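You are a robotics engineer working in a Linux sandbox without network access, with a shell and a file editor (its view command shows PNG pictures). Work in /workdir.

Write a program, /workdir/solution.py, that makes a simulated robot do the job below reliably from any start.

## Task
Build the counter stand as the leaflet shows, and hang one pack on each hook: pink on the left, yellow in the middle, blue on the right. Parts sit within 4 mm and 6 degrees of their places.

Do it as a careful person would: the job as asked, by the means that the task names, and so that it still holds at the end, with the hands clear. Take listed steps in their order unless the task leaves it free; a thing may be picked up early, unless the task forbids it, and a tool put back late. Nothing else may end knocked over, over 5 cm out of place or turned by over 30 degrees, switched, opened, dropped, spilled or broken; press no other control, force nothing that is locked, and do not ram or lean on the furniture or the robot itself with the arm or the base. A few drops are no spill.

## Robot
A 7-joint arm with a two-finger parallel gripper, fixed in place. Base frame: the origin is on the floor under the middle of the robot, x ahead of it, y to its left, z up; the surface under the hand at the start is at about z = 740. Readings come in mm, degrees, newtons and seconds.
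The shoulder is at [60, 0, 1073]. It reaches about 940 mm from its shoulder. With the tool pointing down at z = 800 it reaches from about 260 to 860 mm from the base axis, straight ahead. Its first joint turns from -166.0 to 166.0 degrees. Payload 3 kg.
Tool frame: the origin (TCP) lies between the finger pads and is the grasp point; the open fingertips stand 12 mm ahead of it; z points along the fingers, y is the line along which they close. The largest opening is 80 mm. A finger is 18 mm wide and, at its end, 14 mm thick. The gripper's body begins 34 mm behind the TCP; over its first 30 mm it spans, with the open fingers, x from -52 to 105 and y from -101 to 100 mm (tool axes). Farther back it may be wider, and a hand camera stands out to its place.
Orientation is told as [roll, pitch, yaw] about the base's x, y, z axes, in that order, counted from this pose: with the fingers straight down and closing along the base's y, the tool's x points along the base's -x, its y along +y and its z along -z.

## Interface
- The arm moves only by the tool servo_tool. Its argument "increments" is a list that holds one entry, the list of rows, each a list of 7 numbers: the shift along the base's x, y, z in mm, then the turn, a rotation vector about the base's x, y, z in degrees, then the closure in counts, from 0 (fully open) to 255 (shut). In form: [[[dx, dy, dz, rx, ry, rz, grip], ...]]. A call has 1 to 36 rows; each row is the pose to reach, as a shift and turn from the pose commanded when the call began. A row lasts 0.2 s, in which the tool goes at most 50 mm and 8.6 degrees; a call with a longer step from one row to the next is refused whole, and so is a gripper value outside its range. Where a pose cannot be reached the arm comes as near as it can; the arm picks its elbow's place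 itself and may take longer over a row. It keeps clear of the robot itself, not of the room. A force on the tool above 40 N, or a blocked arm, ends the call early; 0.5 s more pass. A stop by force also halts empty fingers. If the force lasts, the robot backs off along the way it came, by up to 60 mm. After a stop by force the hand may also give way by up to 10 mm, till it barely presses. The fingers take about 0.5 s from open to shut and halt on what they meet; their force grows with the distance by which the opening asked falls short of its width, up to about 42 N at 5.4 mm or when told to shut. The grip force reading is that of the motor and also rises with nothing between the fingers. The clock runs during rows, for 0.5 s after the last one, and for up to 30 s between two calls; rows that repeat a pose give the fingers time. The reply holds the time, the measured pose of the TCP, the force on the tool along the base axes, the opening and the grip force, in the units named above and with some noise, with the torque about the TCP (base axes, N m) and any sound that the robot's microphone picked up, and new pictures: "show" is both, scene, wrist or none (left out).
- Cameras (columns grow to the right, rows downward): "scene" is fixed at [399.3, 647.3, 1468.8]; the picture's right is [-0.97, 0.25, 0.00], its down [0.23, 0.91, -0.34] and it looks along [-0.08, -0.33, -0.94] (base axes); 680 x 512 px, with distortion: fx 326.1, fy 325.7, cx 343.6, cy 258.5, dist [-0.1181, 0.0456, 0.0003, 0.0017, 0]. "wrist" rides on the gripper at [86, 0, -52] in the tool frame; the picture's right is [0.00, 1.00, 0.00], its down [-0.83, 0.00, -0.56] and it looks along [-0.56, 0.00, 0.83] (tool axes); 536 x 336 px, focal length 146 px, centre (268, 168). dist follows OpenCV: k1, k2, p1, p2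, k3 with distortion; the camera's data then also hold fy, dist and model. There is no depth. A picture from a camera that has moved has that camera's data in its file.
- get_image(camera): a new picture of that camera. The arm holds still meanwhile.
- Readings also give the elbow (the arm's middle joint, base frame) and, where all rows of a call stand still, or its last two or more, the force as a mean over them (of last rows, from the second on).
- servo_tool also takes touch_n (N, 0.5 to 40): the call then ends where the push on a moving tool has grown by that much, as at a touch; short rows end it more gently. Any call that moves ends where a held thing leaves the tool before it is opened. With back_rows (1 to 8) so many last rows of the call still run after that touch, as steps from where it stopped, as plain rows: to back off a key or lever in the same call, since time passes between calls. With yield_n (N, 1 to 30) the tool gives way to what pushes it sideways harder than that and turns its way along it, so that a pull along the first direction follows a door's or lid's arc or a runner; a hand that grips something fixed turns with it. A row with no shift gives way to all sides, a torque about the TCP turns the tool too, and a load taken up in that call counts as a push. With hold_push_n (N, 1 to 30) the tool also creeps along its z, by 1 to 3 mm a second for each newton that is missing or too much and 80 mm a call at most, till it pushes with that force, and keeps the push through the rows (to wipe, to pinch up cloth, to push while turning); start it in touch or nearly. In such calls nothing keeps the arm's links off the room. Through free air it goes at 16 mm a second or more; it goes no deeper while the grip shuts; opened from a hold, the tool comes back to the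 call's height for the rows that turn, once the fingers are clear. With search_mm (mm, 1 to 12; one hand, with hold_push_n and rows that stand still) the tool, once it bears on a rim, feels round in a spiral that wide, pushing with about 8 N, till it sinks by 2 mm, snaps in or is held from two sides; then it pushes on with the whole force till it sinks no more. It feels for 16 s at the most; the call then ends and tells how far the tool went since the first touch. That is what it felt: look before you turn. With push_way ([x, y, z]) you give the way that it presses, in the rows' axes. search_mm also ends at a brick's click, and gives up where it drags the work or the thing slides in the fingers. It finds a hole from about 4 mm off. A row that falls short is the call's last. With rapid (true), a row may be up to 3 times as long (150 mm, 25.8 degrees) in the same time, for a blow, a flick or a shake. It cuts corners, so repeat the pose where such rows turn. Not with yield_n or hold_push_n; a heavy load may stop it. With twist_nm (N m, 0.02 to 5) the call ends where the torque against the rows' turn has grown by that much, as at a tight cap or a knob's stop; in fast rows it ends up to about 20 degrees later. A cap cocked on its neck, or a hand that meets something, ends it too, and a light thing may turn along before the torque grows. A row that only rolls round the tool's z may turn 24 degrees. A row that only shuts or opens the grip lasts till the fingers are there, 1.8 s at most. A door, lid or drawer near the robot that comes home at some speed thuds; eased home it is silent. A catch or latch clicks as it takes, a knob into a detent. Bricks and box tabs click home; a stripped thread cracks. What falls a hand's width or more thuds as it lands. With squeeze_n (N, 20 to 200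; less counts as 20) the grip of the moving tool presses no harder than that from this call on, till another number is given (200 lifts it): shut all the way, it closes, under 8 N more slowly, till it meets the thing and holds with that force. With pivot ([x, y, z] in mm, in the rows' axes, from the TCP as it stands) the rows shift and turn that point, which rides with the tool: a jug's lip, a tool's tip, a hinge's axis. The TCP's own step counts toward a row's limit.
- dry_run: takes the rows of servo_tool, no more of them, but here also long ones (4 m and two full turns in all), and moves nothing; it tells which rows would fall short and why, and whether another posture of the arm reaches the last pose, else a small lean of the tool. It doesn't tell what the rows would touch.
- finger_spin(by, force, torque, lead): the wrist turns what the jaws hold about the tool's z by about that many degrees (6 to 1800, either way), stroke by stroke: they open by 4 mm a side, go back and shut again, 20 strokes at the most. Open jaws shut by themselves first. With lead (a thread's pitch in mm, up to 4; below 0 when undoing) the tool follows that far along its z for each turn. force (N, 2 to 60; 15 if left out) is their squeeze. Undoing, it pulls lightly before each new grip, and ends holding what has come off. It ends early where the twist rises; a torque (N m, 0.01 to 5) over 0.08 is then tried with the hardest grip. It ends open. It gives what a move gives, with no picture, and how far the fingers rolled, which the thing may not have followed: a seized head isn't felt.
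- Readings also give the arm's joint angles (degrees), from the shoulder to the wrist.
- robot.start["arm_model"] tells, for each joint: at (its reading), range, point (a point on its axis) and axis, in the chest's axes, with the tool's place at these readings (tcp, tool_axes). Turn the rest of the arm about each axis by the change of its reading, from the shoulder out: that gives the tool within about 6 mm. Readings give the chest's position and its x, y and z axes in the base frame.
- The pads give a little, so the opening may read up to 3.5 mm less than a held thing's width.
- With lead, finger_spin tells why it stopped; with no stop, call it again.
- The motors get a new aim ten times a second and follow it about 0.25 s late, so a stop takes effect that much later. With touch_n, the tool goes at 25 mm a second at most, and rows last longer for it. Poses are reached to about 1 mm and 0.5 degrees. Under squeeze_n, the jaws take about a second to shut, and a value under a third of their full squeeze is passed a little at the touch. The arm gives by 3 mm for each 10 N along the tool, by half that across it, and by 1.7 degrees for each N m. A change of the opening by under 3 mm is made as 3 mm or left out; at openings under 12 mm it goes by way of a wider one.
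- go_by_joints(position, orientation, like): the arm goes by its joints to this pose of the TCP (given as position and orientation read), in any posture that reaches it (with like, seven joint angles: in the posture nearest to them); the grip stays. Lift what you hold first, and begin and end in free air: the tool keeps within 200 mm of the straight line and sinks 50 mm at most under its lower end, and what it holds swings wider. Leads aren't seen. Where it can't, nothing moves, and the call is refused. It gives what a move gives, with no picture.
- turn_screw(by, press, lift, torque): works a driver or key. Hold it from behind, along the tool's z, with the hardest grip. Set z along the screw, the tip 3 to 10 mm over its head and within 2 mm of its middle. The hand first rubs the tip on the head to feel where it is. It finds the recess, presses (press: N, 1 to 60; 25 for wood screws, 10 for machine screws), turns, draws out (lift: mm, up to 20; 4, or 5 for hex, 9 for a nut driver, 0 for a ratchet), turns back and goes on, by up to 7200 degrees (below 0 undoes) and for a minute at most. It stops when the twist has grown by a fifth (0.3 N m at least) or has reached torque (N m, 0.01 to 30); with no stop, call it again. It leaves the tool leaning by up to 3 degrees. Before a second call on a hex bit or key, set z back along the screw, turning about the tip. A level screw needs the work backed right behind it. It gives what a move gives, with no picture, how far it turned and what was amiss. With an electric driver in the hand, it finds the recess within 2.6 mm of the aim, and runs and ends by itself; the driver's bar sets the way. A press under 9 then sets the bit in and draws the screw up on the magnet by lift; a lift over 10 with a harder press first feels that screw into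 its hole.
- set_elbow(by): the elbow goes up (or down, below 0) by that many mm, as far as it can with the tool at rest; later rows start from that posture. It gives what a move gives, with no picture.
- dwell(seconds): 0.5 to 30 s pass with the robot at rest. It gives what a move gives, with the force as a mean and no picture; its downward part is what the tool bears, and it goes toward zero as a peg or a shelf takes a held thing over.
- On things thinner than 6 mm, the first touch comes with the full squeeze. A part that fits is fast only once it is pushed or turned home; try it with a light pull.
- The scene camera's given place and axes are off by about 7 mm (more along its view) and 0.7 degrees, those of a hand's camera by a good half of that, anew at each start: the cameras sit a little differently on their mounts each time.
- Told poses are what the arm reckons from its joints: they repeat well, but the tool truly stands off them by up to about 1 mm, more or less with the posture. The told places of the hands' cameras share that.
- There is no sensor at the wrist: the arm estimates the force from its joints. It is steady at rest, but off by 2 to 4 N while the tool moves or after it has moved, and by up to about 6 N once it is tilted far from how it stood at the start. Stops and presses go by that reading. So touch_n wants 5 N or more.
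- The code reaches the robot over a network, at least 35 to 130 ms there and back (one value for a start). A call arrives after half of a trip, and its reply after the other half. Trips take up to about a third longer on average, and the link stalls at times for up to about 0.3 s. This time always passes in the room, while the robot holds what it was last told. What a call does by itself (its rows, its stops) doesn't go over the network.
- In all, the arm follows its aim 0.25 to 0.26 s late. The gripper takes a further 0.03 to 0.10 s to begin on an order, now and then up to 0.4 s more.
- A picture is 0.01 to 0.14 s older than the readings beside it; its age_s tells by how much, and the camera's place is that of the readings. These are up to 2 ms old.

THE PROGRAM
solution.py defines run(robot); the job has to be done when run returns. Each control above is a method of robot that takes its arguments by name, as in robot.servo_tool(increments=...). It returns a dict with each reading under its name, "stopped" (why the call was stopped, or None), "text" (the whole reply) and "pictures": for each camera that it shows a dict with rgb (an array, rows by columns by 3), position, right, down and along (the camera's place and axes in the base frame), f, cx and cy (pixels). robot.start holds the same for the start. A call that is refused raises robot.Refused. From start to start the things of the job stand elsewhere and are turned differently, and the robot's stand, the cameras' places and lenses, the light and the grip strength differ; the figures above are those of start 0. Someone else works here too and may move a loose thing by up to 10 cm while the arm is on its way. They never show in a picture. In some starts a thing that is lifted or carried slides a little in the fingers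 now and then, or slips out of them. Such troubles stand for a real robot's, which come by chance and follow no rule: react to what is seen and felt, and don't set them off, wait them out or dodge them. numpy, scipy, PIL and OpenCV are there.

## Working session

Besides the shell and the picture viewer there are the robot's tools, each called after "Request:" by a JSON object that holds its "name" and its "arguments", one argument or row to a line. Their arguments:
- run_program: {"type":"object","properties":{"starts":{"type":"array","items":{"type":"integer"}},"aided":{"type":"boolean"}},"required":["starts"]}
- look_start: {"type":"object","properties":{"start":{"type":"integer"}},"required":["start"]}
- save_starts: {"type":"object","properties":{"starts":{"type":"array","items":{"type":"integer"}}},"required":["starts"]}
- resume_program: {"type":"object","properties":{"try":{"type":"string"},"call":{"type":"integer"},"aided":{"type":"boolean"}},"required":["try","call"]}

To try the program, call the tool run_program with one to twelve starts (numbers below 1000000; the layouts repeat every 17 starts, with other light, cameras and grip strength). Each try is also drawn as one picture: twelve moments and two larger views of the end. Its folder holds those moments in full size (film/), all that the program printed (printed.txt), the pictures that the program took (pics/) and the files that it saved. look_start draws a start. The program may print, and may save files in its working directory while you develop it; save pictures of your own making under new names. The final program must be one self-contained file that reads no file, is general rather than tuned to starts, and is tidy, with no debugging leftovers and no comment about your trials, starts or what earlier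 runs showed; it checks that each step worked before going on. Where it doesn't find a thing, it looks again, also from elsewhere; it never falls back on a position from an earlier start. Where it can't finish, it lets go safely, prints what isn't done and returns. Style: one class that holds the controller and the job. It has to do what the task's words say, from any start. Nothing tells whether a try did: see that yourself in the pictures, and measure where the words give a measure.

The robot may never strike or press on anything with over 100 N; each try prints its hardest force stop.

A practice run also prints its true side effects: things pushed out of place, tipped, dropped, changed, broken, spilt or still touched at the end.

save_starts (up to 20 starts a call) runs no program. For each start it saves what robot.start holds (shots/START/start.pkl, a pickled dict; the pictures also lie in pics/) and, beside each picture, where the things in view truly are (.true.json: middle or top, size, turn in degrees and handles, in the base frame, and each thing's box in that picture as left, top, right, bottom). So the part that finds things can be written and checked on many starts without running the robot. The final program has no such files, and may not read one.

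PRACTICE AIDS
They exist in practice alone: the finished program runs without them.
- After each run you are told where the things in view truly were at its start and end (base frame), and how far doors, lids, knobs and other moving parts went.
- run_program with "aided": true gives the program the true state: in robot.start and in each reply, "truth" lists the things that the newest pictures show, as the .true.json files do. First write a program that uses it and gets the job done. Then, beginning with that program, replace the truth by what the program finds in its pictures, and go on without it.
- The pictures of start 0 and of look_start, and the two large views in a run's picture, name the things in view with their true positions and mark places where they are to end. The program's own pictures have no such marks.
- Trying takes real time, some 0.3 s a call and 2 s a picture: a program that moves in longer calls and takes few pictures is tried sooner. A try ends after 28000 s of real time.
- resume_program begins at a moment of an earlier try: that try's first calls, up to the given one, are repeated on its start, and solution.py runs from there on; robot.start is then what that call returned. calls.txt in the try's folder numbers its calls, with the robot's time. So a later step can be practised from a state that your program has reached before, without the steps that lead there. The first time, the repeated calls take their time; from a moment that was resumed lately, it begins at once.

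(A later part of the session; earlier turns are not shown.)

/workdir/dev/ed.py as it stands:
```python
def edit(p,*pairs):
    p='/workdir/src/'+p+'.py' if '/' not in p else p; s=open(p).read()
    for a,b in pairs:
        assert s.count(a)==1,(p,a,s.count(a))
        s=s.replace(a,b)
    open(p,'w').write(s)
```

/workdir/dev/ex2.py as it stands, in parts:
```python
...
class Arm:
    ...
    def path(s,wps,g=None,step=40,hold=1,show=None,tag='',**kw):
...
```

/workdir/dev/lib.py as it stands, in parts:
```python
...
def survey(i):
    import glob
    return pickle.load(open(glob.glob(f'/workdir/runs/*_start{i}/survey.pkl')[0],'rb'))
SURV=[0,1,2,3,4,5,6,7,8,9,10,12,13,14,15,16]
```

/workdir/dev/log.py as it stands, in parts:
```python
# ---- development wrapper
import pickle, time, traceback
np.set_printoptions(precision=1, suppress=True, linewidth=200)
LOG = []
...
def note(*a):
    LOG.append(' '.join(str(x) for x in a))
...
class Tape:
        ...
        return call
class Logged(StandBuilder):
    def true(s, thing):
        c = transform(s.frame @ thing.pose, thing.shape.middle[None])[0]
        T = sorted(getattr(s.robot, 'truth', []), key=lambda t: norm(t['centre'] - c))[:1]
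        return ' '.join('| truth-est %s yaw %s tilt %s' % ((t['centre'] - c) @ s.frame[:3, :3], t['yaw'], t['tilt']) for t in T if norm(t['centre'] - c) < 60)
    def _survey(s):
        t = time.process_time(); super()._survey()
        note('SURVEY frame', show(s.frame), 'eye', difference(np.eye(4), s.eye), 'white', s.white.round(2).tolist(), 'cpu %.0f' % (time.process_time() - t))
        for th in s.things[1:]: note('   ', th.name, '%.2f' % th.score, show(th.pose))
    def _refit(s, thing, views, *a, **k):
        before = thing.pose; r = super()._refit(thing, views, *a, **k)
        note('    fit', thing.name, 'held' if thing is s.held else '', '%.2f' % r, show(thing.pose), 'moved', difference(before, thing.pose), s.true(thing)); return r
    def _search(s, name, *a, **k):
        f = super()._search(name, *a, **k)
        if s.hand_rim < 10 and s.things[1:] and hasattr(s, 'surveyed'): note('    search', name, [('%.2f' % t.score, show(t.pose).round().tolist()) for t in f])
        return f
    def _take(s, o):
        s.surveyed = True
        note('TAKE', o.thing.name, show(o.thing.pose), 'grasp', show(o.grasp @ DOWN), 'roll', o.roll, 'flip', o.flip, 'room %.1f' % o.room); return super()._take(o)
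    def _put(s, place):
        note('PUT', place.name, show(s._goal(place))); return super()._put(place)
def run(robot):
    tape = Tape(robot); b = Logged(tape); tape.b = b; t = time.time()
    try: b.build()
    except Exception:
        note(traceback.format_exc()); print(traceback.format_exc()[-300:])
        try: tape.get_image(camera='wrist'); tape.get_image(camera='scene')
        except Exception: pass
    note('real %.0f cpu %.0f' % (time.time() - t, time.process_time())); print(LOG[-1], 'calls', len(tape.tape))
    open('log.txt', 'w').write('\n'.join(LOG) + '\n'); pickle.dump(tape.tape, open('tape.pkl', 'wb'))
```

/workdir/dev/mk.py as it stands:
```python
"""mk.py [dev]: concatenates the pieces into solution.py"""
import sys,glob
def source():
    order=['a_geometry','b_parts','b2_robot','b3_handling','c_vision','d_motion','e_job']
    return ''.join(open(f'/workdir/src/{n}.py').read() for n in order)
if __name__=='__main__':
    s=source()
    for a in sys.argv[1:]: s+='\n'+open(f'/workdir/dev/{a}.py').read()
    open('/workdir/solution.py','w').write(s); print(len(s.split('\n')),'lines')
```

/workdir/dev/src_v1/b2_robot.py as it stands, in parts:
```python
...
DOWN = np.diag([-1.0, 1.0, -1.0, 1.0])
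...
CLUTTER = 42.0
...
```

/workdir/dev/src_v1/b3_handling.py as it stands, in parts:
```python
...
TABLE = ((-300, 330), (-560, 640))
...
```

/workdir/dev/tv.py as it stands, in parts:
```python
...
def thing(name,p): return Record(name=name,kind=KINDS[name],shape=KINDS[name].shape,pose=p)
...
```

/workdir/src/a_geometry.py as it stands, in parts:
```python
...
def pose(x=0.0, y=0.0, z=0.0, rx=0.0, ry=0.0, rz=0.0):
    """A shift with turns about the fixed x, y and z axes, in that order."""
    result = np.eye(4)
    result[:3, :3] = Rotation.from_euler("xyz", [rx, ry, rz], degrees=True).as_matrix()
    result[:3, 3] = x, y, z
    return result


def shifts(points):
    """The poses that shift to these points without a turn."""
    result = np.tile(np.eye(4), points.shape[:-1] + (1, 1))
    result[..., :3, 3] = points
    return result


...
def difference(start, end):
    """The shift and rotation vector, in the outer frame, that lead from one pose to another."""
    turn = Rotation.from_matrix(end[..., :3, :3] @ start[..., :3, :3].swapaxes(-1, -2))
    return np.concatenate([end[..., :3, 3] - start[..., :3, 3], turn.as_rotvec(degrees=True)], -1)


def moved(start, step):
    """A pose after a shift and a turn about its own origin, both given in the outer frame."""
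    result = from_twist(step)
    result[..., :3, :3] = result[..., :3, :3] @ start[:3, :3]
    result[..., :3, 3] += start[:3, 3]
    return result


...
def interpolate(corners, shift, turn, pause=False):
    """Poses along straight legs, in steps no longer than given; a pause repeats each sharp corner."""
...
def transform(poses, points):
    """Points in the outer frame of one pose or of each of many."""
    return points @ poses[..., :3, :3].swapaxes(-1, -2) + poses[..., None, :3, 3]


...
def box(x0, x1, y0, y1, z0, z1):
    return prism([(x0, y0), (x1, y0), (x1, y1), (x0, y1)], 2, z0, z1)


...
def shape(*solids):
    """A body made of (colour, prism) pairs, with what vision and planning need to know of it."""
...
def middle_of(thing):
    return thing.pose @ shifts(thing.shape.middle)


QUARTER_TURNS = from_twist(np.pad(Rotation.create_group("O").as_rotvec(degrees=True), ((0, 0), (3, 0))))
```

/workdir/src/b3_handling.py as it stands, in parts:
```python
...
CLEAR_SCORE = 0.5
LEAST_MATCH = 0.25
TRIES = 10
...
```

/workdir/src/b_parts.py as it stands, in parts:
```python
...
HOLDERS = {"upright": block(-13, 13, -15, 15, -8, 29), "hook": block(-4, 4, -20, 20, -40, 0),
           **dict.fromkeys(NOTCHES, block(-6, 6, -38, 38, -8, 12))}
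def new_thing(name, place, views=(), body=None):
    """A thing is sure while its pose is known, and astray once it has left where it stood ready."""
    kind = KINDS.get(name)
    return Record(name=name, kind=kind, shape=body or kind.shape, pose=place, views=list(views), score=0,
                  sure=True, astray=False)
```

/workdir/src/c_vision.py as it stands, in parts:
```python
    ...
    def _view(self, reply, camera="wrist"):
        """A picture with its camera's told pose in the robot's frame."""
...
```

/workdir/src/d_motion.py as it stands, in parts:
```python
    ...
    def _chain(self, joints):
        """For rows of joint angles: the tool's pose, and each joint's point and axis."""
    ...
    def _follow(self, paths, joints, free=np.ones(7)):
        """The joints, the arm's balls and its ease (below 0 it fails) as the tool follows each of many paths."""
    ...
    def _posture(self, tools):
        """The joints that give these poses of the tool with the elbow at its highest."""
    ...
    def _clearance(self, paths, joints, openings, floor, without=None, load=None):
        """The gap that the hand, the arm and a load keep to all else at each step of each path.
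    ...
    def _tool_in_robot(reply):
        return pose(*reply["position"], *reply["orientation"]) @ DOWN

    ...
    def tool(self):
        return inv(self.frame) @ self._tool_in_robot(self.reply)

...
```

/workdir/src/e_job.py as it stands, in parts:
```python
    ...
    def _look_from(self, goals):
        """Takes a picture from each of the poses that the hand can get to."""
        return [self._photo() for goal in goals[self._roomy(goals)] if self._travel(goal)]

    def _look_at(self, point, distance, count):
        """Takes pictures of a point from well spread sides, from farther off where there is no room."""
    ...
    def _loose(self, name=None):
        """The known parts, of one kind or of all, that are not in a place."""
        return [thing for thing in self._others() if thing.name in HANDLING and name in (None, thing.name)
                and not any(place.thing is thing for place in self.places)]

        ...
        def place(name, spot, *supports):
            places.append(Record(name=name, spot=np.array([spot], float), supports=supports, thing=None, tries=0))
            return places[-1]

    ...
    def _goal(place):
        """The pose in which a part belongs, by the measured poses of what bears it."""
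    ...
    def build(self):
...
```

```bash
cd /workdir/dev; grep -B2 -A1 -m1 'upright held 0.60' ../runs/013_start7/log.txt | cut -c1-200; grep -n 'upright held' ../runs/013_start7/log.txt | cut -c1-170 | head -4; cat > fake.py <<'E'
"""kinematic stand-in for the robot, vision stubbed"""
import sys,time,pickle,os; sys.path.insert(0,'/workdir/dev')
from lib import survey,SURV
from mk import source
exec(source())
np.set_printoptions(precision=1,suppress=True,linewidth=170)
def show(T): return np.r_[T[:3,3],Rotation.from_matrix(T[:3,:3]).as_euler('xyz',degrees=True)]
class Fake:
    Refused=KeyError
    def __init__(s,i):
        s.d=survey(i); s.start=s.d['L'][0]; s.r=dict(s.start); s.rows=0; s.calls=0; s.pics=0; s.elb=0; s.maxq3=0
    def _set(s,q,T):
        b=s.b; P=b._chain(q[None])[1][0,3]; R=b.frame@T@DOWN
        s.r=dict(s.r); s.r.update({'joint angles':q.tolist(),'position':R[:3,3].tolist(),'orientation':Rotation.from_matrix(R[:3,:3]).as_euler('xyz',degrees=True).tolist(),'elbow':transform(b.frame,P[None])[0].tolist(),'stopped':None})
        return s.r
    def servo_tool(s,increments,**k):
        b=s.b; rows=np.array(increments[0]); s.rows+=len(rows)+2.5; s.calls+=1
        st=np.diff(np.vstack([np.zeros(7),rows]),axis=0); assert len(rows)<=36 and norm(st[:,:3],axis=1).max()<50,st
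        T=inv(b.frame)@moved(b._tool_in_robot(s.r),rows[:,:6]); path=interpolate([b.tool,*T],15,4)
        q,_,f=b._follow(path[None],np.array([s.r['joint angles']]))
        if f.min()<-3: b.log.append('FAULT%s'%q[0,f[0].argmin()].round())
        o=80*(1-rows[-1,6]/255)
        s.maxq3=max(s.maxq3,abs(q[0,:,2]).max())
        if b.held: o=b.held_width
        elif o==0: o=s.width
        s.r['opening']=o
        return s._set(q[0,-1],T[-1])
    def set_elbow(s,by):
        s.elb+=1; s.calls+=1; s.rows+=7; return s._set(s.b._posture(s.b.tool[None])[0],s.b.tool)
def truth(i):
    th=[]
    def add(n,p):
        th.append(new_thing(n,p))
        if n in HOLDERS: th.append(new_thing('holder',p,body=HOLDERS[n]))
    add('base',np.eye(4))
    for y in (-250,-330): add('upright',pose(65,y,8))
    for k in range(6): add('hook',pose(-10.5,-225-40*k,39.5,ry=-2))
    for x,cs in ((-189,('blue','pink','yellow')),(-131,('yellow','blue','pink'))):
        for k,c in enumerate(cs): add(c,pose(x,-240-80*k,8))
    for n,p in pickle.load(open('/workdir/dev/loose.pkl','rb'))[i]: add(n,p)
    return th
class B(StandBuilder):
    verbose=False
    def _survey(s):
        d=s.robot.d; s.frame=pose(*d['O'],rz=d['yaw']); s.things=truth(s.i); s.log=[]; s._view(s.robot.start)
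        bare=np.zeros(s.room.shape,np.uint8); bare[2:-8,6:-6]=1
        for P in [transform(t.pose,t.shape.corners) for t in s.things]+[box(-234,86,225,405,0,8),box(-200,-120,-440,-200,0,8),box(-30,90,-450,-200,0,8)]:
            cv2.fillConvexPoly(bare,cv2.convexHull(((P[:,:2]-TABLE[:,0])//10)[:,::-1].astype(np.int32)),0)
        s.room=10*cv2.distanceTransform(bare,cv2.DIST_L2,3)
        s._look_from(OVERVIEW[1:2])
    def _photo(s): s.robot.pics+=1
    def _measure(s,*a,**k): return True
    def _match(s,*a): return 1
    def _gauge(s,v): pass
    def _locate(s,t):
        n=len(s._look_at(middle_of(t)[:3,3],150+t.shape.size.max()/6,4)); t.sure=t.astray=True; s.log.append('L%d'%n)
    def _set_down(s,stop):
        t=s.held; s.log.append('->%s'%show(stop)[[0,1,2]].round().astype(int).tolist()); super()._set_down(stop); t.pose=stop
    def _attempt(s,step):
        ok=super()._attempt(step)
        if not ok: s.log.append('[%s]'%s.mishap)
        return ok
    def _take(s,o):
        name=o.thing.name; s.robot.width=o.grasp.width
        T=o.thing.pose@pose(rz=o.flip)@o.grasp.pose
        s.log.append('%s:%.0f'%(name[:2],o.cost)+('(t%.0f%s%s)'%(np.degrees(np.arccos(-T[2,2].clip(-1,1))),'r%d'%o.roll if o.roll else '','s' if o.grasp.sink else '') if o.thing.astray or o.roll or o.grasp.cost>6 else ''))
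        super()._take(o)
    def _plan(s,goal):
        c=super()._plan(goal)
        if c is None: s.log.append('NOWAY%s%s'%(show(s.tool@DOWN).round(),show(goal@DOWN).round()) if s.verbose else 'NOWAY'); return c
        g=s._clearance([interpolate([s.tool,*c],8,3)],s.reply['joint angles'],max(s.opening,s.reply['opening']),CLUTTER,load=s.held)[0]
        if g.min()<min(g[0],g[-1],8)-1.5: s.log.append('!%.0f'%g.min())
        return c
def make(i):
    r=Fake(i); b=B(r); r.b=b; b.i=i; return b
if __name__=='__main__':
    for i in [int(a) for a in sys.argv[1:]] or SURV:
        b=make(i); r=b.robot; b.verbose=len(sys.argv)==2; t=time.time(); b.build()
        print(i,' '.join(b.log),'| rows %.0fs calls %d pics %d elbow %d q3 %.0f cpu %.0f'%(r.rows*.2,r.calls,r.pics,r.elb,r.maxq3,time.time()-t))
E
export OMP_NUM_THREADS=1; (python3 fake.py 0 2 6 8 > /tmp/o1 2>&1 & python3 fake.py 9 12 13 15 > /tmp/o2 2>&1; wait); cat /tmp/o1 /tmp/o2 | grep -v 'is built' | cut -c1-400
```

```text
  #40 86s move [  -0.1 -140.1  326.7   -0.2  -24.8   -0. ] F [-1.1, 1.0, 0.7] op 20.0 q3 -13 q4 111 q6 34
  #41 photo
    fit upright held 0.60 [  -4.2 -140.2   58.    -0.     0.8   -0.1] moved [-3.3  0.7 -2.6  0.1  0.7 -0. ] | truth-est [  1.5   0.5 -10.3] yaw -45.0 tilt 0
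  #42 88s feel [   0.7 -139.7  329.2   -0.2  -25.8    0.5] F [0.4, 3.1, 1.4] op 20.0 q3 -13 q4 111 q6 34
53:    fit upright held 0.69 [ -1.8 142.2  59.9   0.5   0.5   0.3] moved [-0.3  1.1 -0.1  0.2  0.3 -0. ] | truth-est [ 0.   0.2 -0.7] yaw -45.0 tilt 1
70:    fit upright held 0.60 [  -4.2 -140.2   58.    -0.     0.8   -0.1] moved [-3.3  0.7 -2.6  0.1  0.7 -0. ] | truth-est [  1.5   0.5 -10.3] yaw -45.0 tilt 0
75:    fit upright held 0.63 [   1.1 -139.2   57.2    0.    -0.1   -0.2] moved [ 0.6  0.  -2.6 -0.   0.  -0. ] | truth-est [ 0.8  0.4 -7.4] yaw -45.0 tilt 1
80:    fit upright held 0.63 [  -1.3 -139.8   59.6    0.2    0.3    0.3] moved [-1.2  0.  -0.6  0.   0.4 -0. ] | truth-est [ 0.5  0.1 -6.9] yaw -45.0 tilt 0
0 up:0 up:0 st:3 ba:1 ho:2 ho:2 ho:1 bl:13 pi:13 ye:13 ba:7(t0r11) ho:1 ho:1 ho:4 bl:13 pi:13 ye:13 he:0 | rows 519s calls 232 pics 61 elbow 7 q3 40 cpu 23
2 up:0 up:0 st:4 ba:0 ho:2 ho:2 ho:1 bl:13 pi:13 ye:13 ba:9 ho:1 ho:1 ho:4 bl:13 pi:13 ye:13 he:0 | rows 549s calls 239 pics 58 elbow 11 q3 59 cpu 29
6 up:0 up:0 st:4(t1r-6) ba:0 ho:2 ho:2 ho:0 bl:13 pi:13 ye:13 ba:2 ho:1 ho:2 ho:4 bl:13 pi:13 ye:13 he:0 | rows 539s calls 235 pics 61 elbow 7 q3 51 cpu 23
8 up:0 up:0 st:0 ba:0 ho:2 ho:2 ho:1 bl:13 pi:13 ye:13 ba:10(t1r-11) ho:1 ho:1 ho:4 bl:13 pi:13 ye:13 he:0 | rows 539s calls 236 pics 61 elbow 9 q3 57 cpu 23
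9 up:0 up:0 st:3 ba:3 ho:2 ho:4 ho:0 bl:13 pi:13 ye:13 ba:2 ho:1 ho:1 ho:4 bl:13 pi:13 ye:13 he:0 | rows 542s calls 241 pics 62 elbow 12 q3 65 cpu 23
12 ba:12 ->[-210, 10, 0] L4 up:0 up:0 st:4 ba:2(t0) ho:2 ho:4 ho:0 bl:13 pi:13 ye:13 ba:7(t1r11) ho:1 ho:6 !2 ho:2 bl:13 pi:13 ye:13 he:0 | rows 581s calls 256 pics 68 elbow 11 q3 45 cpu 26
13 ba:7 ->[-180, 10, 0] L4 up:0 up:0 st:3(t0r-6) ba:4(t0) ho:2 ho:2 ho:1 bl:13 pi:13 ye:13 ba:0 ho:1 ho:1 ho:4 bl:13 pi:13 ye:13 he:0 | rows 565s calls 250 pics 67 elbow 8 q3 40 cpu 24
15 up:0 up:0 st:3 ba:0 ho:2 ho:4 ho:0 bl:13 pi:13 ye:13 ba:2 ho:1 ho:6 !2 ho:2 bl:13 pi:13 ye:13 he:0 | rows 539s calls 237 pics 62 elbow 10 q3 56 cpu 22
```

```bash
cd /workdir/dev; cat > stray.py <<'E'
from fake import *
rng=np.random.default_rng(int(sys.argv[1]))
REG={'upright':((-150,150),(-250,150)),'strip':((-200,0),(0,250)),'bar':((-200,50),(0,250)),'hook':((-200,50),(-250,100)),'header':((-220,60),(0,300)),'pink':((-250,-60),(-220,100))}
for name in sys.argv[3:]:
  for trial in range(int(sys.argv[2])):
    i=int(rng.choice([0,1,3,4,7,10])); b=make(i); b._survey()
    idx=rng.choice([k for k,p in enumerate(b.places) if p.name==name])
    for p in b.places[:idx]:
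        t=b._loose(p.name)[0]; t.pose=b._goal(p); p.thing=t
    t=b._loose(name)[0]
    while True:
        Q=QUARTER_TURNS[rng.integers(24)]; ext=np.ptp(transform(Q,t.shape.corners),axis=0)
        if ext[2]>{'hook':40,'upright':30,'bar':21}.get(name,15): continue
        P=pose(*[rng.uniform(*r) for r in REG[name]],rz=rng.uniform(0,360))@Q@shifts(-t.shape.middle)
        for lev in (0,12.7):
            t.pose=pose(z=lev-transform(P,t.shape.corners)[:,2].min())@P
            pts=transform(t.pose,t.shape.points)
            hit=any(((np.abs(transform(inv(o.pose),pts)[:,None]-o.shape.centres)-o.shape.halves).max(2)<0).any() or ((np.abs(transform(inv(t.pose)@o.pose,o.shape.points)[:,None]-t.shape.centres)-t.shape.halves).max(2)<0).any() for o in b.things if o is not t)
            m=middle_of(t)[:3,3]; onbase=-109<m[0]<39 and abs(m[1])<164
            if not hit and onbase==(lev>0): break
        else: continue
        break
    t.astray=True; t0=time.time(); up=int(np.abs(t.pose[2,:3]).argmax()); desc='%s#%d L%d %s up %s%s'%(name,idx,i,m.round().astype(int).tolist(),'-+'[int(t.pose[2,up]>0)],'xyz'[up])
    for _ in range(4):
        b._attempt(b._advance)
        if b.places[idx].thing: break
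    print('OK ' if b.places[idx].thing is t else 'BAD',desc,' '.join(b.log)[:150],'%.0fs'%(time.time()-t0),flush=True)
E
export OMP_NUM_THREADS=1; (timeout 560 python3 stray.py 1 8 upright hook strip > /tmp/o1 2>&1 & timeout 560 python3 stray.py 2 8 pink bar header > /tmp/o2 2>&1; wait); cat /tmp/o1 /tmp/o2
```

```text
<string>:1007: UserWarning: Gimbal lock detected. Setting third angle to zero since it is not possible to uniquely determine all angles.
OK  upright#1 L3 [9, -66, 23] up +y up:11(t0) ->[-210, 10, 0] L4 up:1(t25) 4s
OK  upright#1 L3 [-5, 108, 27] up -x up:20(t22) NOWAY !4 NOWAY [there is no free way] ->[-210, 10, 0] L4 up:0(t25) 5s
BAD upright#1 L0 [110, 3, 10] up -y [no upright can be taken] [no upright can be taken] [no upright can be taken] [no upright can be taken] 12s
OK  upright#0 L1 [-56, -125, 23] up -y up:11(t0) 0s
<string>:1040: UserWarning: Gimbal lock detected. Setting third angle to zero since it is not possible to uniquely determine all angles.
OK  upright#0 L1 [125, 26, 10] up +y up:11(t0) 1s
OK  upright#0 L4 [-61, 58, 27] up -x up:18(t0) ->[-210, 10, 0] L4 up:1(t25) 5s
OK  upright#1 L7 [-61, 89, 27] up +x up:10(t0) ->[-210, 10, 0] L4 up:1(t25) 5s
OK  upright#1 L3 [-42, 7, 27] up +x up:22(t45) 1s
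BAD hook#6 L7 [-74, -244, 9] up -y ho:0 2s
BAD hook#13 L4 [12, -38, 31] up -z [no hook can be taken] [no hook can be taken] [no hook can be taken] [no hook can be taken] 4s
BAD hook#11 L7 [-168, -172, 18] up -z ho:1 2s
BAD hook#4 L3 [-2, -38, 21] up -y ho:2 2s
OK  hook#12 L1 [-128, 24, 18] up +z ho:12(t0) 1s
BAD hook#11 L4 [-47, -238, 18] up -z ho:1 2s
OK  hook#6 L4 [-164, 1, 18] up +z ho:1(t6) 1s
BAD hook#4 L3 [-156, -183, 18] up -z ho:2 2s
<string>:1518: UserWarning: Gimbal lock detected. Setting third angle to zero since it is not possible to uniquely determine all angles.
OK  strip#2 L0 [-169, 96, 2] up +x st:17(t0s) ->[9, 155, 300] L4 st:0(t90) 5s
OK  strip#2 L3 [-188, 23, 2] up -x st:25(t0s) ->[18, -140, 300] L4 st:0(t90) 7s
OK  strip#2 L7 [-182, 158, 2] up +x st:17(t0s) ->[0, 122, 300] L4 st:0(t90) 5s
OK  strip#2 L0 [-195, 16, 2] up +x st:17(t0s) ->[0, 122, 300] L4 st:0(t90) 6s
OK  strip#2 L0 [-172, 246, 2] up +x st:18(t0s) ->[0, 122, 300] L4 st:0(t90) 5s
OK  strip#2 L1 [-188, 160, 2] up -x st:17(t0s) ->[0, 122, 300] L4 st:0(t90) 5s
OK  strip#2 L3 [-143, 206, 2] up -x st:17(t0s) ->[18, -140, 300] L4 st:0(t90) NOWAY 6s
OK  strip#2 L10 [-164, 157, 2] up -x st:17(t0s) ->[9, 155, 300] L4 st:0(t90) 5s
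<string>:1518: UserWarning: Gimbal lock detected. Setting third angle to zero since it is not possible to uniquely determine all angles.
OK  pink#8 L10 [-168, -6, 7] up -x pi:30(t0s) ->[37, -140, 306] L4 pi:13(t90) NOWAY NOWAY [there is no free way] pi:14(t90) NOWAY 7s
BAD pink#15 L1 [-153, 65, 7] up +x [no pink can be taken] [no pink can be taken] [no pink can be taken] [no pink can be taken] 5s
OK  pink#8 L10 [-212, 63, 7] up +x pi:29(t0s) ->[19, -108, 306] L4 pi:13(t90) 5s
OK  pink#8 L0 [-167, 66, 7] up +x pi:28(t0s) ->[0, 103, 306] L4 pi:13(t90) 5s
OK  pink#8 L10 [-231, -76, 7] up +x pi:28(t0s) ->[37, -140, 306] L4 pi:13(t90) NOWAY NOWAY [there is no free way] pi:14(t90) NOWAY 7s
OK  pink#15 L7 [-194, 77, 7] up +x pi:22(t0s) ->[0, 103, 306] L4 pi:14(t90) 4s
OK  pink#8 L0 [-166, -123, 7] up +x pi:30(t0s) ->[37, -140, 306] L4 pi:14(t90) NOWAY NOWAY 6s
OK  pink#8 L0 [-194, -12, 7] up -x pi:27(t0s) ->[37, -140, 306] L4 pi:14(t90) NOWAY NOWAY 6s
OK  bar#3 L3 [-46, 40, 21] up -x ba:19(t0) ->[8, 144, 303] L4 ba:3(t90) 9s
OK  bar#3 L10 [36, 27, 23] up -z ba:21(t0) ->[5, 132, 303] L4 ba:3(t90) 7s
OK  bar#3 L1 [-28, 95, 21] up +x ba:22(t45) 3s
BAD bar#10 L7 [-35, 136, 23] up +z ba:22(t22r-11) NOWAY NOWAY [there is no free way] ba:28(t0) NOWAY NOWAY [there is no free way] ->[-210, 10, 0] NOWAY NOWAY [there is no free way] ->[- 15s
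OK  bar#3 L10 [4, 86, 21] up +x ba:25(t45) 3s
OK  bar#3 L10 [1, 92, 21] up +x ba:25(t45) 3s
<string>:1393: UserWarning: Gimbal lock detected. Setting third angle to zero since it is not possible to uniquely determine all angles.
BAD bar#10 L1 [-21, 114, 23] up -z ba:21(t0) ->[0, 131, 303] NOWAY NOWAY [there is no free way] ->[-9, 140, 303] NOWAY NOWAY [there is no free way] ->[-9, 140, 303] NOWAY NOWAY [there i 14s
OK  bar#10 L7 [-118, 186, 10] up -z ba:24(t0) ->[-5, 132, 303] L4 ba:6(t90) 7s
OK  header#17 L3 [-213, 203, 2] up -x he:20(t0s) ->[30, -122, 300] L4 he:2(t90) 6s
OK  header#17 L7 [-172, 226, 2] up +x he:28(t0s) NOWAY 3s
BAD header#17 L10 [-171, 277, 2] up -x he:25(t0s) NOWAY NOWAY [there is no free way] ->[-35, 140, 300] L4 he:21(t0s) NOWAY NOWAY [there is no free way] ->[-35, 140, 300] L4 he:21(t0s) NOWAY 13s
OK  header#17 L7 [-126, 265, 2] up +x he:28(t0s) NOWAY 3s
OK  header#17 L10 [-181, 283, 2] up +x he:24(t0s) NOWAY 3s
OK  header#17 L3 [-142, 277, 2] up -x he:18(t0s) ->[30, -122, 300] L4 he:2(t90) 5s
OK  header#17 L7 [-117, 252, 2] up -x he:27(t0s) NOWAY 3s
OK  header#17 L3 [-175, 205, 2] up +x he:19(t0s) ->[30, -122, 300] L4 he:2(t90) 5s
```

```bash
cd /workdir/dev; ./py <<'E'
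s=open('log.py').read()
i=s.index('class Logged')
s=s[:i]+'''class Logged(StandBuilder):
    def true(s, thing):
        c = transform(s.frame @ thing.pose, thing.shape.middle[None])[0]
        T = sorted(getattr(s.robot, 'truth', []), key=lambda t: norm(t['centre'] - c))[:1]
        return ' '.join('| truth-est %s tilt %s' % ((t['centre'] - c) @ s.frame[:3, :3], t['tilt']) for t in T if norm(t['centre'] - c) < 60)
    def _survey(s):
        super()._survey()
        note('SURVEY frame', show(s.frame), 'eye', difference(np.eye(4), s.eye))
        for th in s.things[1:]:
            if th.name != 'holder': note('   ', th.name, '%.2f' % th.score, show(th.pose), '' if th.sure else 'UNSURE')
    def _measure(s, thing, views, *a, **k):
        before = thing.pose; r = super()._measure(thing, views, *a, **k)
        note('    fit', thing.name, '%.2f' % s._match(thing, views), show(thing.pose), 'moved', difference(before, thing.pose), s.true(thing)); return r
    def _gauge(s, view):
        before = s.grip; super()._gauge(view); d = difference(before, s.grip); m = transform(s.grip @ inv(before), np.zeros((1, 3)))[0]
        note('    gauge', s.held.name, '%.2f' % s._match(s.held, [view]), 'slide', m, d[3:], s.true(s.held), 'SLID' if norm(m) > 3.5 else '')
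    def _doubt(s, thing):
        note('DOUBT', thing.name, show(thing.pose)); super()._doubt(thing)
    def _find_fallen(s, name, views, hint):
        f = super()._find_fallen(name, views, hint)
        note('    search', name, len(views), *['%.2f %s %s' % (t.score, show(t.pose).round().astype(int).tolist(), s.true(t) if t is f[0] else '') for t in f[:2]]); return f
    def _locate(s, thing):
        note('LOCATE', thing.name, 'from call', len(s.robot.tape)); s.robot.states[len(s.robot.tape)] = snapshot(s)
        n = len(s.things); super()._locate(thing)
        note('FOUND' if len(s.things) == n else 'NOTFOUND', thing.name, '%.2f' % s.things[-1].score, show(s.things[-1].pose))
    def _choose(s, place):
        s.robot.states[len(s.robot.tape)] = snapshot(s); return super()._choose(place)
    def _take(s, o):
        T = o.thing.pose @ pose(rz=o.flip) @ o.grasp.pose
        note('TAKE', o.thing.name, show(o.thing.pose), 'tool', show(T @ DOWN), 'w', o.grasp.width, 'roll', o.roll, 'cost %.1f' % o.cost, 'sink' if o.grasp.sink else '', 'astray' if o.thing.astray else ''); return super()._take(o)
    def _put(s, place):
        note('PUT', place.name, show(s._goal(place))); return super()._put(place)
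    def _set_down(s, stop):
        note('SETDOWN', s.held.name, show(stop)); return super()._set_down(stop)
    def _plan(s, goal):
        c = super()._plan(goal)
        if c is None: note('NOWAY', show(s.tool @ DOWN), show(goal @ DOWN)); s.robot.states['noway%d' % len(s.robot.tape)] = dict(snapshot(s), goal=goal)
        return c
    def _attempt(s, step):
        ok = super()._attempt(step)
        if not ok: note('MISHAP', s.mishap); s.robot.events.append('#%d %s' % (len(s.robot.tape) - 1, s.mishap))
        return ok
def snapshot(s):
    d = {k: getattr(s, k) for k in ('frame', 'eye', 'mount', 'white', 'table_tint', 'hand_rim', 'opening', 'grip', 'held_width')}
    index = lambda x: next((k for k, t in enumerate(s.things) if t is x), None)
    return dict(d, room=s.room.astype(np.uint8), things=[(t.name, t.pose.copy(), t.sure, t.astray, next((n for n in HOLDERS if HOLDERS[n] is t.shape), None)) for t in s.things],
                placed=[index(p.thing) for p in s.places], held=index(s.held), snags=list(s.snags))
Builder = Logged
def run(robot):
    tape = Tape(robot); tape.states = {}; tape.events = []; b = Builder(tape); tape.b = b; t = time.time()
    try: b.build()
    except Exception:
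        note(traceback.format_exc()); print(traceback.format_exc()[-300:])
        try: tape.get_image(camera='wrist'); tape.get_image(camera='scene')
        except Exception: pass
    note('real %.0f cpu %.0f' % (time.time() - t, time.process_time())); print(LOG[-1], 'calls', len(tape.tape), *tape.events[:8])
    open('log.txt', 'w').write('\\n'.join(LOG) + '\\n'); pickle.dump(tape.tape, open('tape.pkl', 'wb')); pickle.dump(tape.states, open('states.pkl', 'wb'))
'''
s=s.replace("import pickle, time, traceback","import pickle, time, traceback, warnings\nwarnings.simplefilter('ignore')")
open('log.py','w').write(s)
from ed import edit
edit('b3_handling',('LEAST_MATCH = 0.25','LEAST_MATCH = 0.22'))
E
python3 mk.py log
```

```text
1639 lines
```

Request:
{"name": "run_program", "arguments": {
  "starts": [1,5,6,7,8,13,14],
  "aided": true
}}

```text
start 1: the program ran to its end; ended at 784 s after 362 calls; force stops 0; side effects: none; picture: runs/014_start1/film.png
truly, at the start (base frame, mm): stand upright middle [672.0, 247.0, 890.0], turned -45.0 degrees; stand upright middle [728.0, 191.0, 890.0], turned -45.0 degrees; notched bar middle [234.0, 496.0, 759.0], turned 45.0 degrees; display hook middle [586.0, 197.0, 781.0], turned -45.0 degrees; hair clip pack middle [546.0, 23.0, 794.0], turned -45.0 degrees; display hook middle [615.0, 169.0, 781.0], turned -45.0 degrees; hair band pack middle [602.0, -34.0, 794.0], turned -45.0 degrees; display hook middle [643.0, 141.0, 781.0], turned -45.0 degrees; hair pin pack middle [489.0, 79.0, 794.0], turned -45.0 degrees; notched bar middle [199.0, 531.0, 759.0], turned 45.0 degrees; display hook middle [671.0, 112.0, 781.0], turned -45.0 degrees; hair clip pack middle [643.0, 7.0, 794.0], turned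 -45.0 degrees; display hook middle [699.0, 84.0, 781.0], turned -45.0 degrees; hair band pack middle [530.0, 120.0, 794.0], turned -45.0 degrees; display hook middle [728.0, 56.0, 781.0], turned -45.0 degrees; hair pin pack middle [587.0, 64.0, 794.0], turned -45.0 degrees
truly, at the end (base frame, mm): stand upright middle [348.0, 476.0, 897.0], turned -45.0 degrees; stand upright middle [547.0, 278.0, 896.0], turned -45.0 degrees; notched bar middle [444.0, 373.0, 858.0], turned -45.0 degrees; display hook middle [422.0, 353.0, 984.0], turned -45.0 degrees; hair clip pack middle [360.0, 410.0, 808.0], turned -45.0 degrees; display hook middle [424.0, 354.0, 862.0], turned -45.0 degrees; hair band pack middle [418.0, 350.0, 930.0], turned -45.0 degrees; display hook middle [484.0, 294.0, 862.0], turned -45.0 degrees; hair pin pack middle [479.0, 289.0, 808.0], turned -45.0 degrees; notched bar middle [442.0, 372.0, 980.0], turned -45.0 degrees; display hook middle [364.0, 413.0, 862.0], turned -45.0 degrees; hair clip pack middle [357.0, 409.0, 930.0], turned -45.0 degrees; display hook middle [362.0, 413.0, 984.0], turned -45.0 degrees; hair band pack middle [420.0, 350.0, 808.0], turned -45.0 degrees; display hook middle [482.0, 293.0, 984.0], turned -45.0 degrees; hair pin pack middle [476.0, 287.0, 929.0], turned 135.0 degrees
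The stand is built and the packs hang on their hooks.
real 807 cpu 75 calls 363

start 5: the program ran to its end; ended at 1509 s after 722 calls; force stops 0; side effects: none; picture: runs/014_start5/film.png
truly, at the start (base frame, mm): stand upright middle [672.0, 318.0, 890.0], turned -45.0 degrees; stand upright middle [728.0, 261.0, 890.0], turned -45.0 degrees; notched bar middle [234.0, 566.0, 759.0], turned 45.0 degrees; display hook middle [586.0, 268.0, 781.0], turned -45.0 degrees; hair clip pack middle [546.0, 93.0, 794.0], turned -45.0 degrees; display hook middle [615.0, 240.0, 781.0], turned -45.0 degrees; hair band pack middle [602.0, 37.0, 794.0], turned -45.0 degrees; display hook middle [643.0, 212.0, 781.0], turned -45.0 degrees; hair pin pack middle [489.0, 150.0, 794.0], turned -45.0 degrees; notched bar middle [199.0, 602.0, 759.0], turned 45.0 degrees; display hook middle [671.0, 183.0, 781.0], turned -45.0 degrees; hair clip pack middle [643.0, 78.0, 794.0], turned -45.0 degrees; display hook middle [699.0, 155.0, 781.0], turned -45.0 degrees; hair band pack middle [530.0, 191.0, 794.0], turned -45.0 degrees; display hook middle [728.0, 127.0, 781.0], turned -45.0 degrees; hair pin pack middle [587.0, 134.0, 794.0], turned -45.0 degrees
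truly, at the end (base frame, mm): stand upright middle [351.0, 549.0, 896.0], turned -46.0 degrees; stand upright middle [547.0, 349.0, 896.0], turned -46.0 degrees; notched bar middle [444.0, 445.0, 858.0], turned -46.0 degrees; display hook middle [424.0, 425.0, 984.0], turned -46.0 degrees; hair clip pack middle [421.0, 638.0, 747.0], turned -37.0 degrees; display hook middle [424.0, 427.0, 862.0], turned -46.0 degrees; hair band pack middle [419.0, 421.0, 930.0], turned -45.0 degrees; display hook middle [484.0, 365.0, 862.0], turned -46.0 degrees; hair pin pack middle [481.0, 357.0, 808.0], turned -27.0 degrees; notched bar middle [444.0, 444.0, 980.0], turned -46.0 degrees; display hook middle [365.0, 487.0, 862.0], turned -46.0 degrees; hair clip pack middle [360.0, 483.0, 808.0], turned 135.0 degrees; display hook middle [364.0, 486.0, 984.0], turned -46.0 degrees; hair band pack middle [497.0, 446.0, 761.0], turned -159.0 degrees; display hook middle [483.0, 364.0, 984.0], turned -46.0 degrees; hair pin pack middle [476.0, 356.0, 929.0], turned 134.0 degrees
Not done: yellow pack, pink pack.
real 1785 cpu 220 calls 723 #205 the pink did not go into its place #343 the yellow did not go into its place #380 no yellow can be taken #389 no yellow can be taken #397 no yellow can be taken #406 no yellow can be taken #415 no yellow can be taken #424 no yellow can be taken

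start 6: the program ran to its end; ended at 3351 s after 1734 calls; force stops 0; side effects: none; picture: runs/014_start6/film.png
truly, at the start (base frame, mm): stand upright middle [742.0, 176.0, 890.0], turned -45.0 degrees; stand upright middle [799.0, 120.0, 890.0], turned -45.0 degrees; notched bar middle [292.0, 436.0, 759.0], turned 44.0 degrees; display hook middle [657.0, 127.0, 781.0], turned -45.0 degrees; hair clip pack middle [617.0, -48.0, 794.0], turned -45.0 degrees; display hook middle [685.0, 98.0, 781.0], turned -45.0 degrees; hair band pack middle [673.0, -105.0, 794.0], turned -45.0 degrees; display hook middle [714.0, 70.0, 781.0], turned -45.0 degrees; hair pin pack middle [560.0, 8.0, 794.0], turned -45.0 degrees; notched bar middle [178.0, 674.0, 751.0], turned -138.0 degrees; display hook middle [742.0, 42.0, 781.0], turned -45.0 degrees; hair clip pack middle [714.0, -64.0, 794.0], turned -45.0 degrees; display hook middle [770.0, 13.0, 781.0], turned -45.0 degrees; hair band pack middle [601.0, 49.0, 794.0], turned -45.0 degrees; display hook middle [798.0, -15.0, 781.0], turned -45.0 degrees; hair pin pack middle [658.0, -7.0, 794.0], turned -45.0 degrees
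truly, at the end (base frame, mm): stand upright middle [422.0, 404.0, 897.0], turned -44.0 degrees; stand upright middle [623.0, 212.0, 896.0], turned -44.0 degrees; notched bar middle [519.0, 301.0, 980.0], turned -44.0 degrees; display hook middle [500.0, 281.0, 985.0], turned -44.0 degrees; hair clip pack middle [431.0, 337.0, 808.0], turned -44.0 degrees; display hook middle [439.0, 340.0, 984.0], turned -44.0 degrees; hair band pack middle [498.0, 275.0, 808.0], turned -46.0 degrees; display hook middle [561.0, 225.0, 862.0], turned -44.0 degrees; hair pin pack middle [474.0, 559.0, 747.0], turned -79.0 degrees; notched bar middle [518.0, 304.0, 858.0], turned 136.0 degrees; display hook middle [438.0, 343.0, 862.0], turned -44.0 degrees; hair clip pack middle [434.0, 337.0, 930.0], turned -44.0 degrees; display hook middle [500.0, 284.0, 862.0], turned -44.0 degrees; hair band pack middle [586.0, 150.0, 761.0], turned 141.0 degrees; display hook middle [562.0, 222.0, 984.0], turned -44.0 degrees; hair pin pack middle [314.0, 264.0, 747.0], turned -4.0 degrees
Not done: hook, blue pack, blue pack, yellow pack.
real 3039 cpu 330 calls 1735 #140 the strip did not go into its place #547 the blue did not go into its place #622 the blue slipped out of the fingers #655 the fingers missed the blue #689 the fingers missed the blue #724 the fingers missed the blue #760 the fingers missed the blue #792 the fingers missed the blue

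start 7: the program ran to its end; ended at 1159 s after 529 calls; force stops 0; side effects: none; picture: runs/014_start7/film.png
truly, at the start (base frame, mm): stand upright middle [778.0, 283.0, 890.0], turned -45.0 degrees; stand upright middle [834.0, 226.0, 890.0], turned -45.0 degrees; notched bar middle [340.0, 531.0, 759.0], turned 45.0 degrees; display hook middle [692.0, 233.0, 781.0], turned -45.0 degrees; hair clip pack middle [652.0, 58.0, 794.0], turned -45.0 degrees; display hook middle [721.0, 204.0, 781.0], turned -45.0 degrees; hair band pack middle [709.0, 1.0, 794.0], turned -45.0 degrees; display hook middle [749.0, 176.0, 781.0], turned -45.0 degrees; hair pin pack middle [595.0, 115.0, 794.0], turned -45.0 degrees; notched bar middle [305.0, 566.0, 759.0], turned 45.0 degrees; display hook middle [777.0, 148.0, 781.0], turned -45.0 degrees; hair clip pack middle [750.0, 42.0, 794.0], turned -45.0 degrees; display hook middle [805.0, 120.0, 781.0], turned -45.0 degrees; hair band pack middle [636.0, 156.0, 794.0], turned -45.0 degrees; display hook middle [834.0, 91.0, 781.0], turned -45.0 degrees; hair pin pack middle [693.0, 99.0, 794.0], turned -45.0 degrees
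truly, at the end (base frame, mm): stand upright middle [455.0, 511.0, 896.0], turned -45.0 degrees; stand upright middle [653.0, 313.0, 896.0], turned -45.0 degrees; notched bar middle [550.0, 408.0, 858.0], turned -45.0 degrees; display hook middle [529.0, 387.0, 984.0], turned -45.0 degrees; hair clip pack middle [466.0, 447.0, 808.0], turned -45.0 degrees; display hook middle [531.0, 389.0, 862.0], turned -45.0 degrees; hair band pack middle [709.0, 1.0, 794.0], turned -45.0 degrees; display hook middle [591.0, 328.0, 862.0], turned -45.0 degrees; hair pin pack middle [516.0, 413.0, 761.0], turned 0.0 degrees; notched bar middle [549.0, 407.0, 980.0], turned -45.0 degrees; display hook middle [470.0, 449.0, 862.0], turned -45.0 degrees; hair clip pack middle [461.0, 441.0, 929.0], turned -45.0 degrees; display hook middle [469.0, 448.0, 984.0], turned -45.0 degrees; hair band pack middle [525.0, 384.0, 930.0], turned -45.0 degrees; display hook middle [589.0, 328.0, 984.0], turned -45.0 degrees; hair pin pack middle [587.0, 324.0, 808.0], turned -45.0 degrees
Not done: yellow pack, blue pack.
real 1374 cpu 261 calls 530 #180 the blue did not go into its place #248 no yellow can be taken #256 no yellow can be taken #264 no yellow can be taken #272 no yellow can be taken #280 no yellow can be taken #288 no yellow can be taken #296 no yellow can be taken

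start 8: the program ran to its end; ended at 3030 s after 1448 calls; force stops 0; side effects: none; picture: runs/014_start8/film.png
truly, at the start (base frame, mm): stand upright middle [672.0, 247.0, 890.0], turned -45.0 degrees; stand upright middle [728.0, 191.0, 890.0], turned -45.0 degrees; notched bar middle [234.0, 496.0, 759.0], turned 45.0 degrees; display hook middle [586.0, 197.0, 781.0], turned -45.0 degrees; hair clip pack middle [546.0, 23.0, 794.0], turned -45.0 degrees; display hook middle [615.0, 169.0, 781.0], turned -45.0 degrees; hair band pack middle [602.0, -34.0, 794.0], turned -45.0 degrees; display hook middle [643.0, 141.0, 781.0], turned -45.0 degrees; hair pin pack middle [489.0, 79.0, 794.0], turned -45.0 degrees; notched bar middle [52.0, 669.0, 751.0], turned -137.0 degrees; display hook middle [671.0, 112.0, 781.0], turned -45.0 degrees; hair clip pack middle [643.0, 7.0, 794.0], turned -45.0 degrees; display hook middle [699.0, 84.0, 781.0], turned -45.0 degrees; hair band pack middle [530.0, 120.0, 794.0], turned -45.0 degrees; display hook middle [728.0, 56.0, 781.0], turned -45.0 degrees; hair pin pack middle [587.0, 64.0, 794.0], turned -45.0 degrees
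truly, at the end (base frame, mm): stand upright middle [350.0, 477.0, 896.0], turned -45.0 degrees; stand upright middle [554.0, 326.0, 768.0], turned -90.0 degrees; notched bar middle [445.0, 390.0, 770.0], turned 146.0 degrees; display hook middle [241.0, 546.0, 782.0], turned -92.0 degrees; hair clip pack middle [359.0, 412.0, 768.0], turned -41.0 degrees; display hook middle [434.0, 445.0, 763.0], turned 112.0 degrees; hair band pack middle [291.0, 531.0, 757.0], turned -109.0 degrees; display hook middle [554.0, 405.0, 774.0], turned -17.0 degrees; hair pin pack middle [536.0, 364.0, 777.0], turned -20.0 degrees; notched bar middle [235.0, 417.0, 752.0], turned 102.0 degrees; display hook middle [385.0, 458.0, 790.0], turned -29.0 degrees; hair clip pack middle [643.0, 7.0, 794.0], turned -45.0 degrees; display hook middle [292.0, 370.0, 774.0], turned -137.0 degrees; hair band pack middle [408.0, 396.0, 782.0], turned 25.0 degrees; display hook middle [574.0, 383.0, 774.0], turned 5.0 degrees; hair pin pack middle [587.0, 64.0, 794.0], turned -45.0 degrees
Not done: upright, bar, hook, hook, hook, blue pack, pink pack, yellow pack, bar, hook, hook, hook, blue pack, pink pack, yellow pack, header.
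real 2759 cpu 452 calls 1449 #100 the strip did not go into its place #139 the strip slipped out of the fingers #199 the strip is no longer where it was #635 no hook can be taken #833 there is no free way #961 there is no free way #961 there is no free way #961 there is no free way

start 13: the program ran to its end; ended at 1544 s after 750 calls; force stops 0; side effects: none; picture: runs/014_start13/film.png
truly, at the start (base frame, mm): stand upright middle [742.0, 247.0, 890.0], turned -45.0 degrees; stand upright middle [799.0, 191.0, 890.0], turned -45.0 degrees; notched bar middle [617.0, 436.0, 751.0], turned -41.0 degrees; display hook middle [657.0, 197.0, 781.0], turned -45.0 degrees; hair clip pack middle [617.0, 23.0, 794.0], turned -45.0 degrees; display hook middle [685.0, 169.0, 781.0], turned -45.0 degrees; hair band pack middle [673.0, -34.0, 794.0], turned -45.0 degrees; display hook middle [714.0, 141.0, 781.0], turned -45.0 degrees; hair pin pack middle [560.0, 79.0, 794.0], turned -45.0 degrees; notched bar middle [289.0, 508.0, 759.0], turned 46.0 degrees; display hook middle [742.0, 112.0, 781.0], turned -45.0 degrees; hair clip pack middle [714.0, 7.0, 794.0], turned -45.0 degrees; display hook middle [770.0, 84.0, 781.0], turned -45.0 degrees; hair band pack middle [601.0, 120.0, 794.0], turned -45.0 degrees; display hook middle [798.0, 56.0, 781.0], turned -45.0 degrees; hair pin pack middle [658.0, 63.0, 794.0], turned -45.0 degrees
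truly, at the end (base frame, mm): stand upright middle [419.0, 476.0, 896.0], turned -45.0 degrees; stand upright middle [618.0, 278.0, 896.0], turned -45.0 degrees; notched bar middle [515.0, 373.0, 858.0], turned -45.0 degrees; display hook middle [434.0, 412.0, 984.0], turned -45.0 degrees; hair clip pack middle [432.0, 410.0, 808.0], turned -46.0 degrees; display hook middle [495.0, 353.0, 862.0], turned -45.0 degrees; hair band pack middle [673.0, -34.0, 794.0], turned -45.0 degrees; display hook middle [556.0, 293.0, 862.0], turned -45.0 degrees; hair pin pack middle [551.0, 289.0, 808.0], turned -45.0 degrees; notched bar middle [513.0, 371.0, 980.0], turned -45.0 degrees; display hook middle [471.0, 214.0, 749.0], turned -25.0 degrees; hair clip pack middle [430.0, 409.0, 930.0], turned -45.0 degrees; display hook middle [435.0, 413.0, 862.0], turned -45.0 degrees; hair band pack middle [601.0, 120.0, 794.0], turned -45.0 degrees; display hook middle [554.0, 292.0, 984.0], turned -45.0 degrees; hair pin pack middle [552.0, 288.0, 930.0], turned -45.0 degrees
Not done: yellow pack, hook, yellow pack.
real 1765 cpu 291 calls 751 #129 the strip did not go into its place #248 the strip did not go into its place #334 the hook slipped out of the fingers #386 the hook slipped out of the fingers #475 no yellow can be taken #483 no yellow can be taken #491 no yellow can be taken #499 no yellow can be taken

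start 14: the program ran to its end; ended at 1697 s after 821 calls; force stops 1, the hardest at 40 N; side effects: none; picture: runs/014_start14/film.png
truly, at the start (base frame, mm): stand upright middle [672.0, 247.0, 890.0], turned -45.0 degrees; stand upright middle [728.0, 191.0, 890.0], turned -45.0 degrees; notched bar middle [293.0, 264.0, 751.0], turned -22.0 degrees; display hook middle [586.0, 197.0, 781.0], turned -45.0 degrees; hair clip pack middle [546.0, 23.0, 794.0], turned -45.0 degrees; display hook middle [615.0, 169.0, 781.0], turned -45.0 degrees; hair band pack middle [602.0, -34.0, 794.0], turned -45.0 degrees; display hook middle [643.0, 141.0, 781.0], turned -45.0 degrees; hair pin pack middle [489.0, 79.0, 794.0], turned -45.0 degrees; notched bar middle [194.0, 554.0, 759.0], turned 47.0 degrees; display hook middle [671.0, 112.0, 781.0], turned -45.0 degrees; hair clip pack middle [643.0, 7.0, 794.0], turned -45.0 degrees; display hook middle [699.0, 84.0, 781.0], turned -45.0 degrees; hair band pack middle [530.0, 120.0, 794.0], turned -45.0 degrees; display hook middle [728.0, 56.0, 781.0], turned -45.0 degrees; hair pin pack middle [587.0, 64.0, 794.0], turned -45.0 degrees
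truly, at the end (base frame, mm): stand upright middle [349.0, 476.0, 896.0], turned -45.0 degrees; stand upright middle [547.0, 278.0, 896.0], turned -45.0 degrees; notched bar middle [444.0, 372.0, 980.0], turned -45.0 degrees; display hook middle [424.0, 353.0, 984.0], turned -45.0 degrees; hair clip pack middle [362.0, 408.0, 808.0], turned -46.0 degrees; display hook middle [426.0, 353.0, 862.0], turned -45.0 degrees; hair band pack middle [417.0, 352.0, 930.0], turned -45.0 degrees; display hook middle [486.0, 293.0, 862.0], turned -45.0 degrees; hair pin pack middle [481.0, 286.0, 808.0], turned -46.0 degrees; notched bar middle [445.0, 373.0, 858.0], turned -45.0 degrees; display hook middle [365.0, 413.0, 862.0], turned -45.0 degrees; hair clip pack middle [348.0, 396.0, 928.0], turned -45.0 degrees; display hook middle [364.0, 413.0, 984.0], turned -45.0 degrees; hair band pack middle [420.0, 348.0, 808.0], turned -45.0 degrees; display hook middle [484.0, 292.0, 984.0], turned -45.0 degrees; hair pin pack middle [468.0, 276.0, 928.0], turned -45.0 degrees
Not done: strip.
real 1694 cpu 168 calls 822 #107 the fingers met something on their way to the strip #178 the fingers missed the strip #213 the fingers met something on their way to the strip #248 the fingers met something on their way to the strip #284 the fingers met something on their way to the strip #318 the fingers met something on their way to the strip #353 the fingers met something on their way to the strip #389 the fingers met something on their way to the strip
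```

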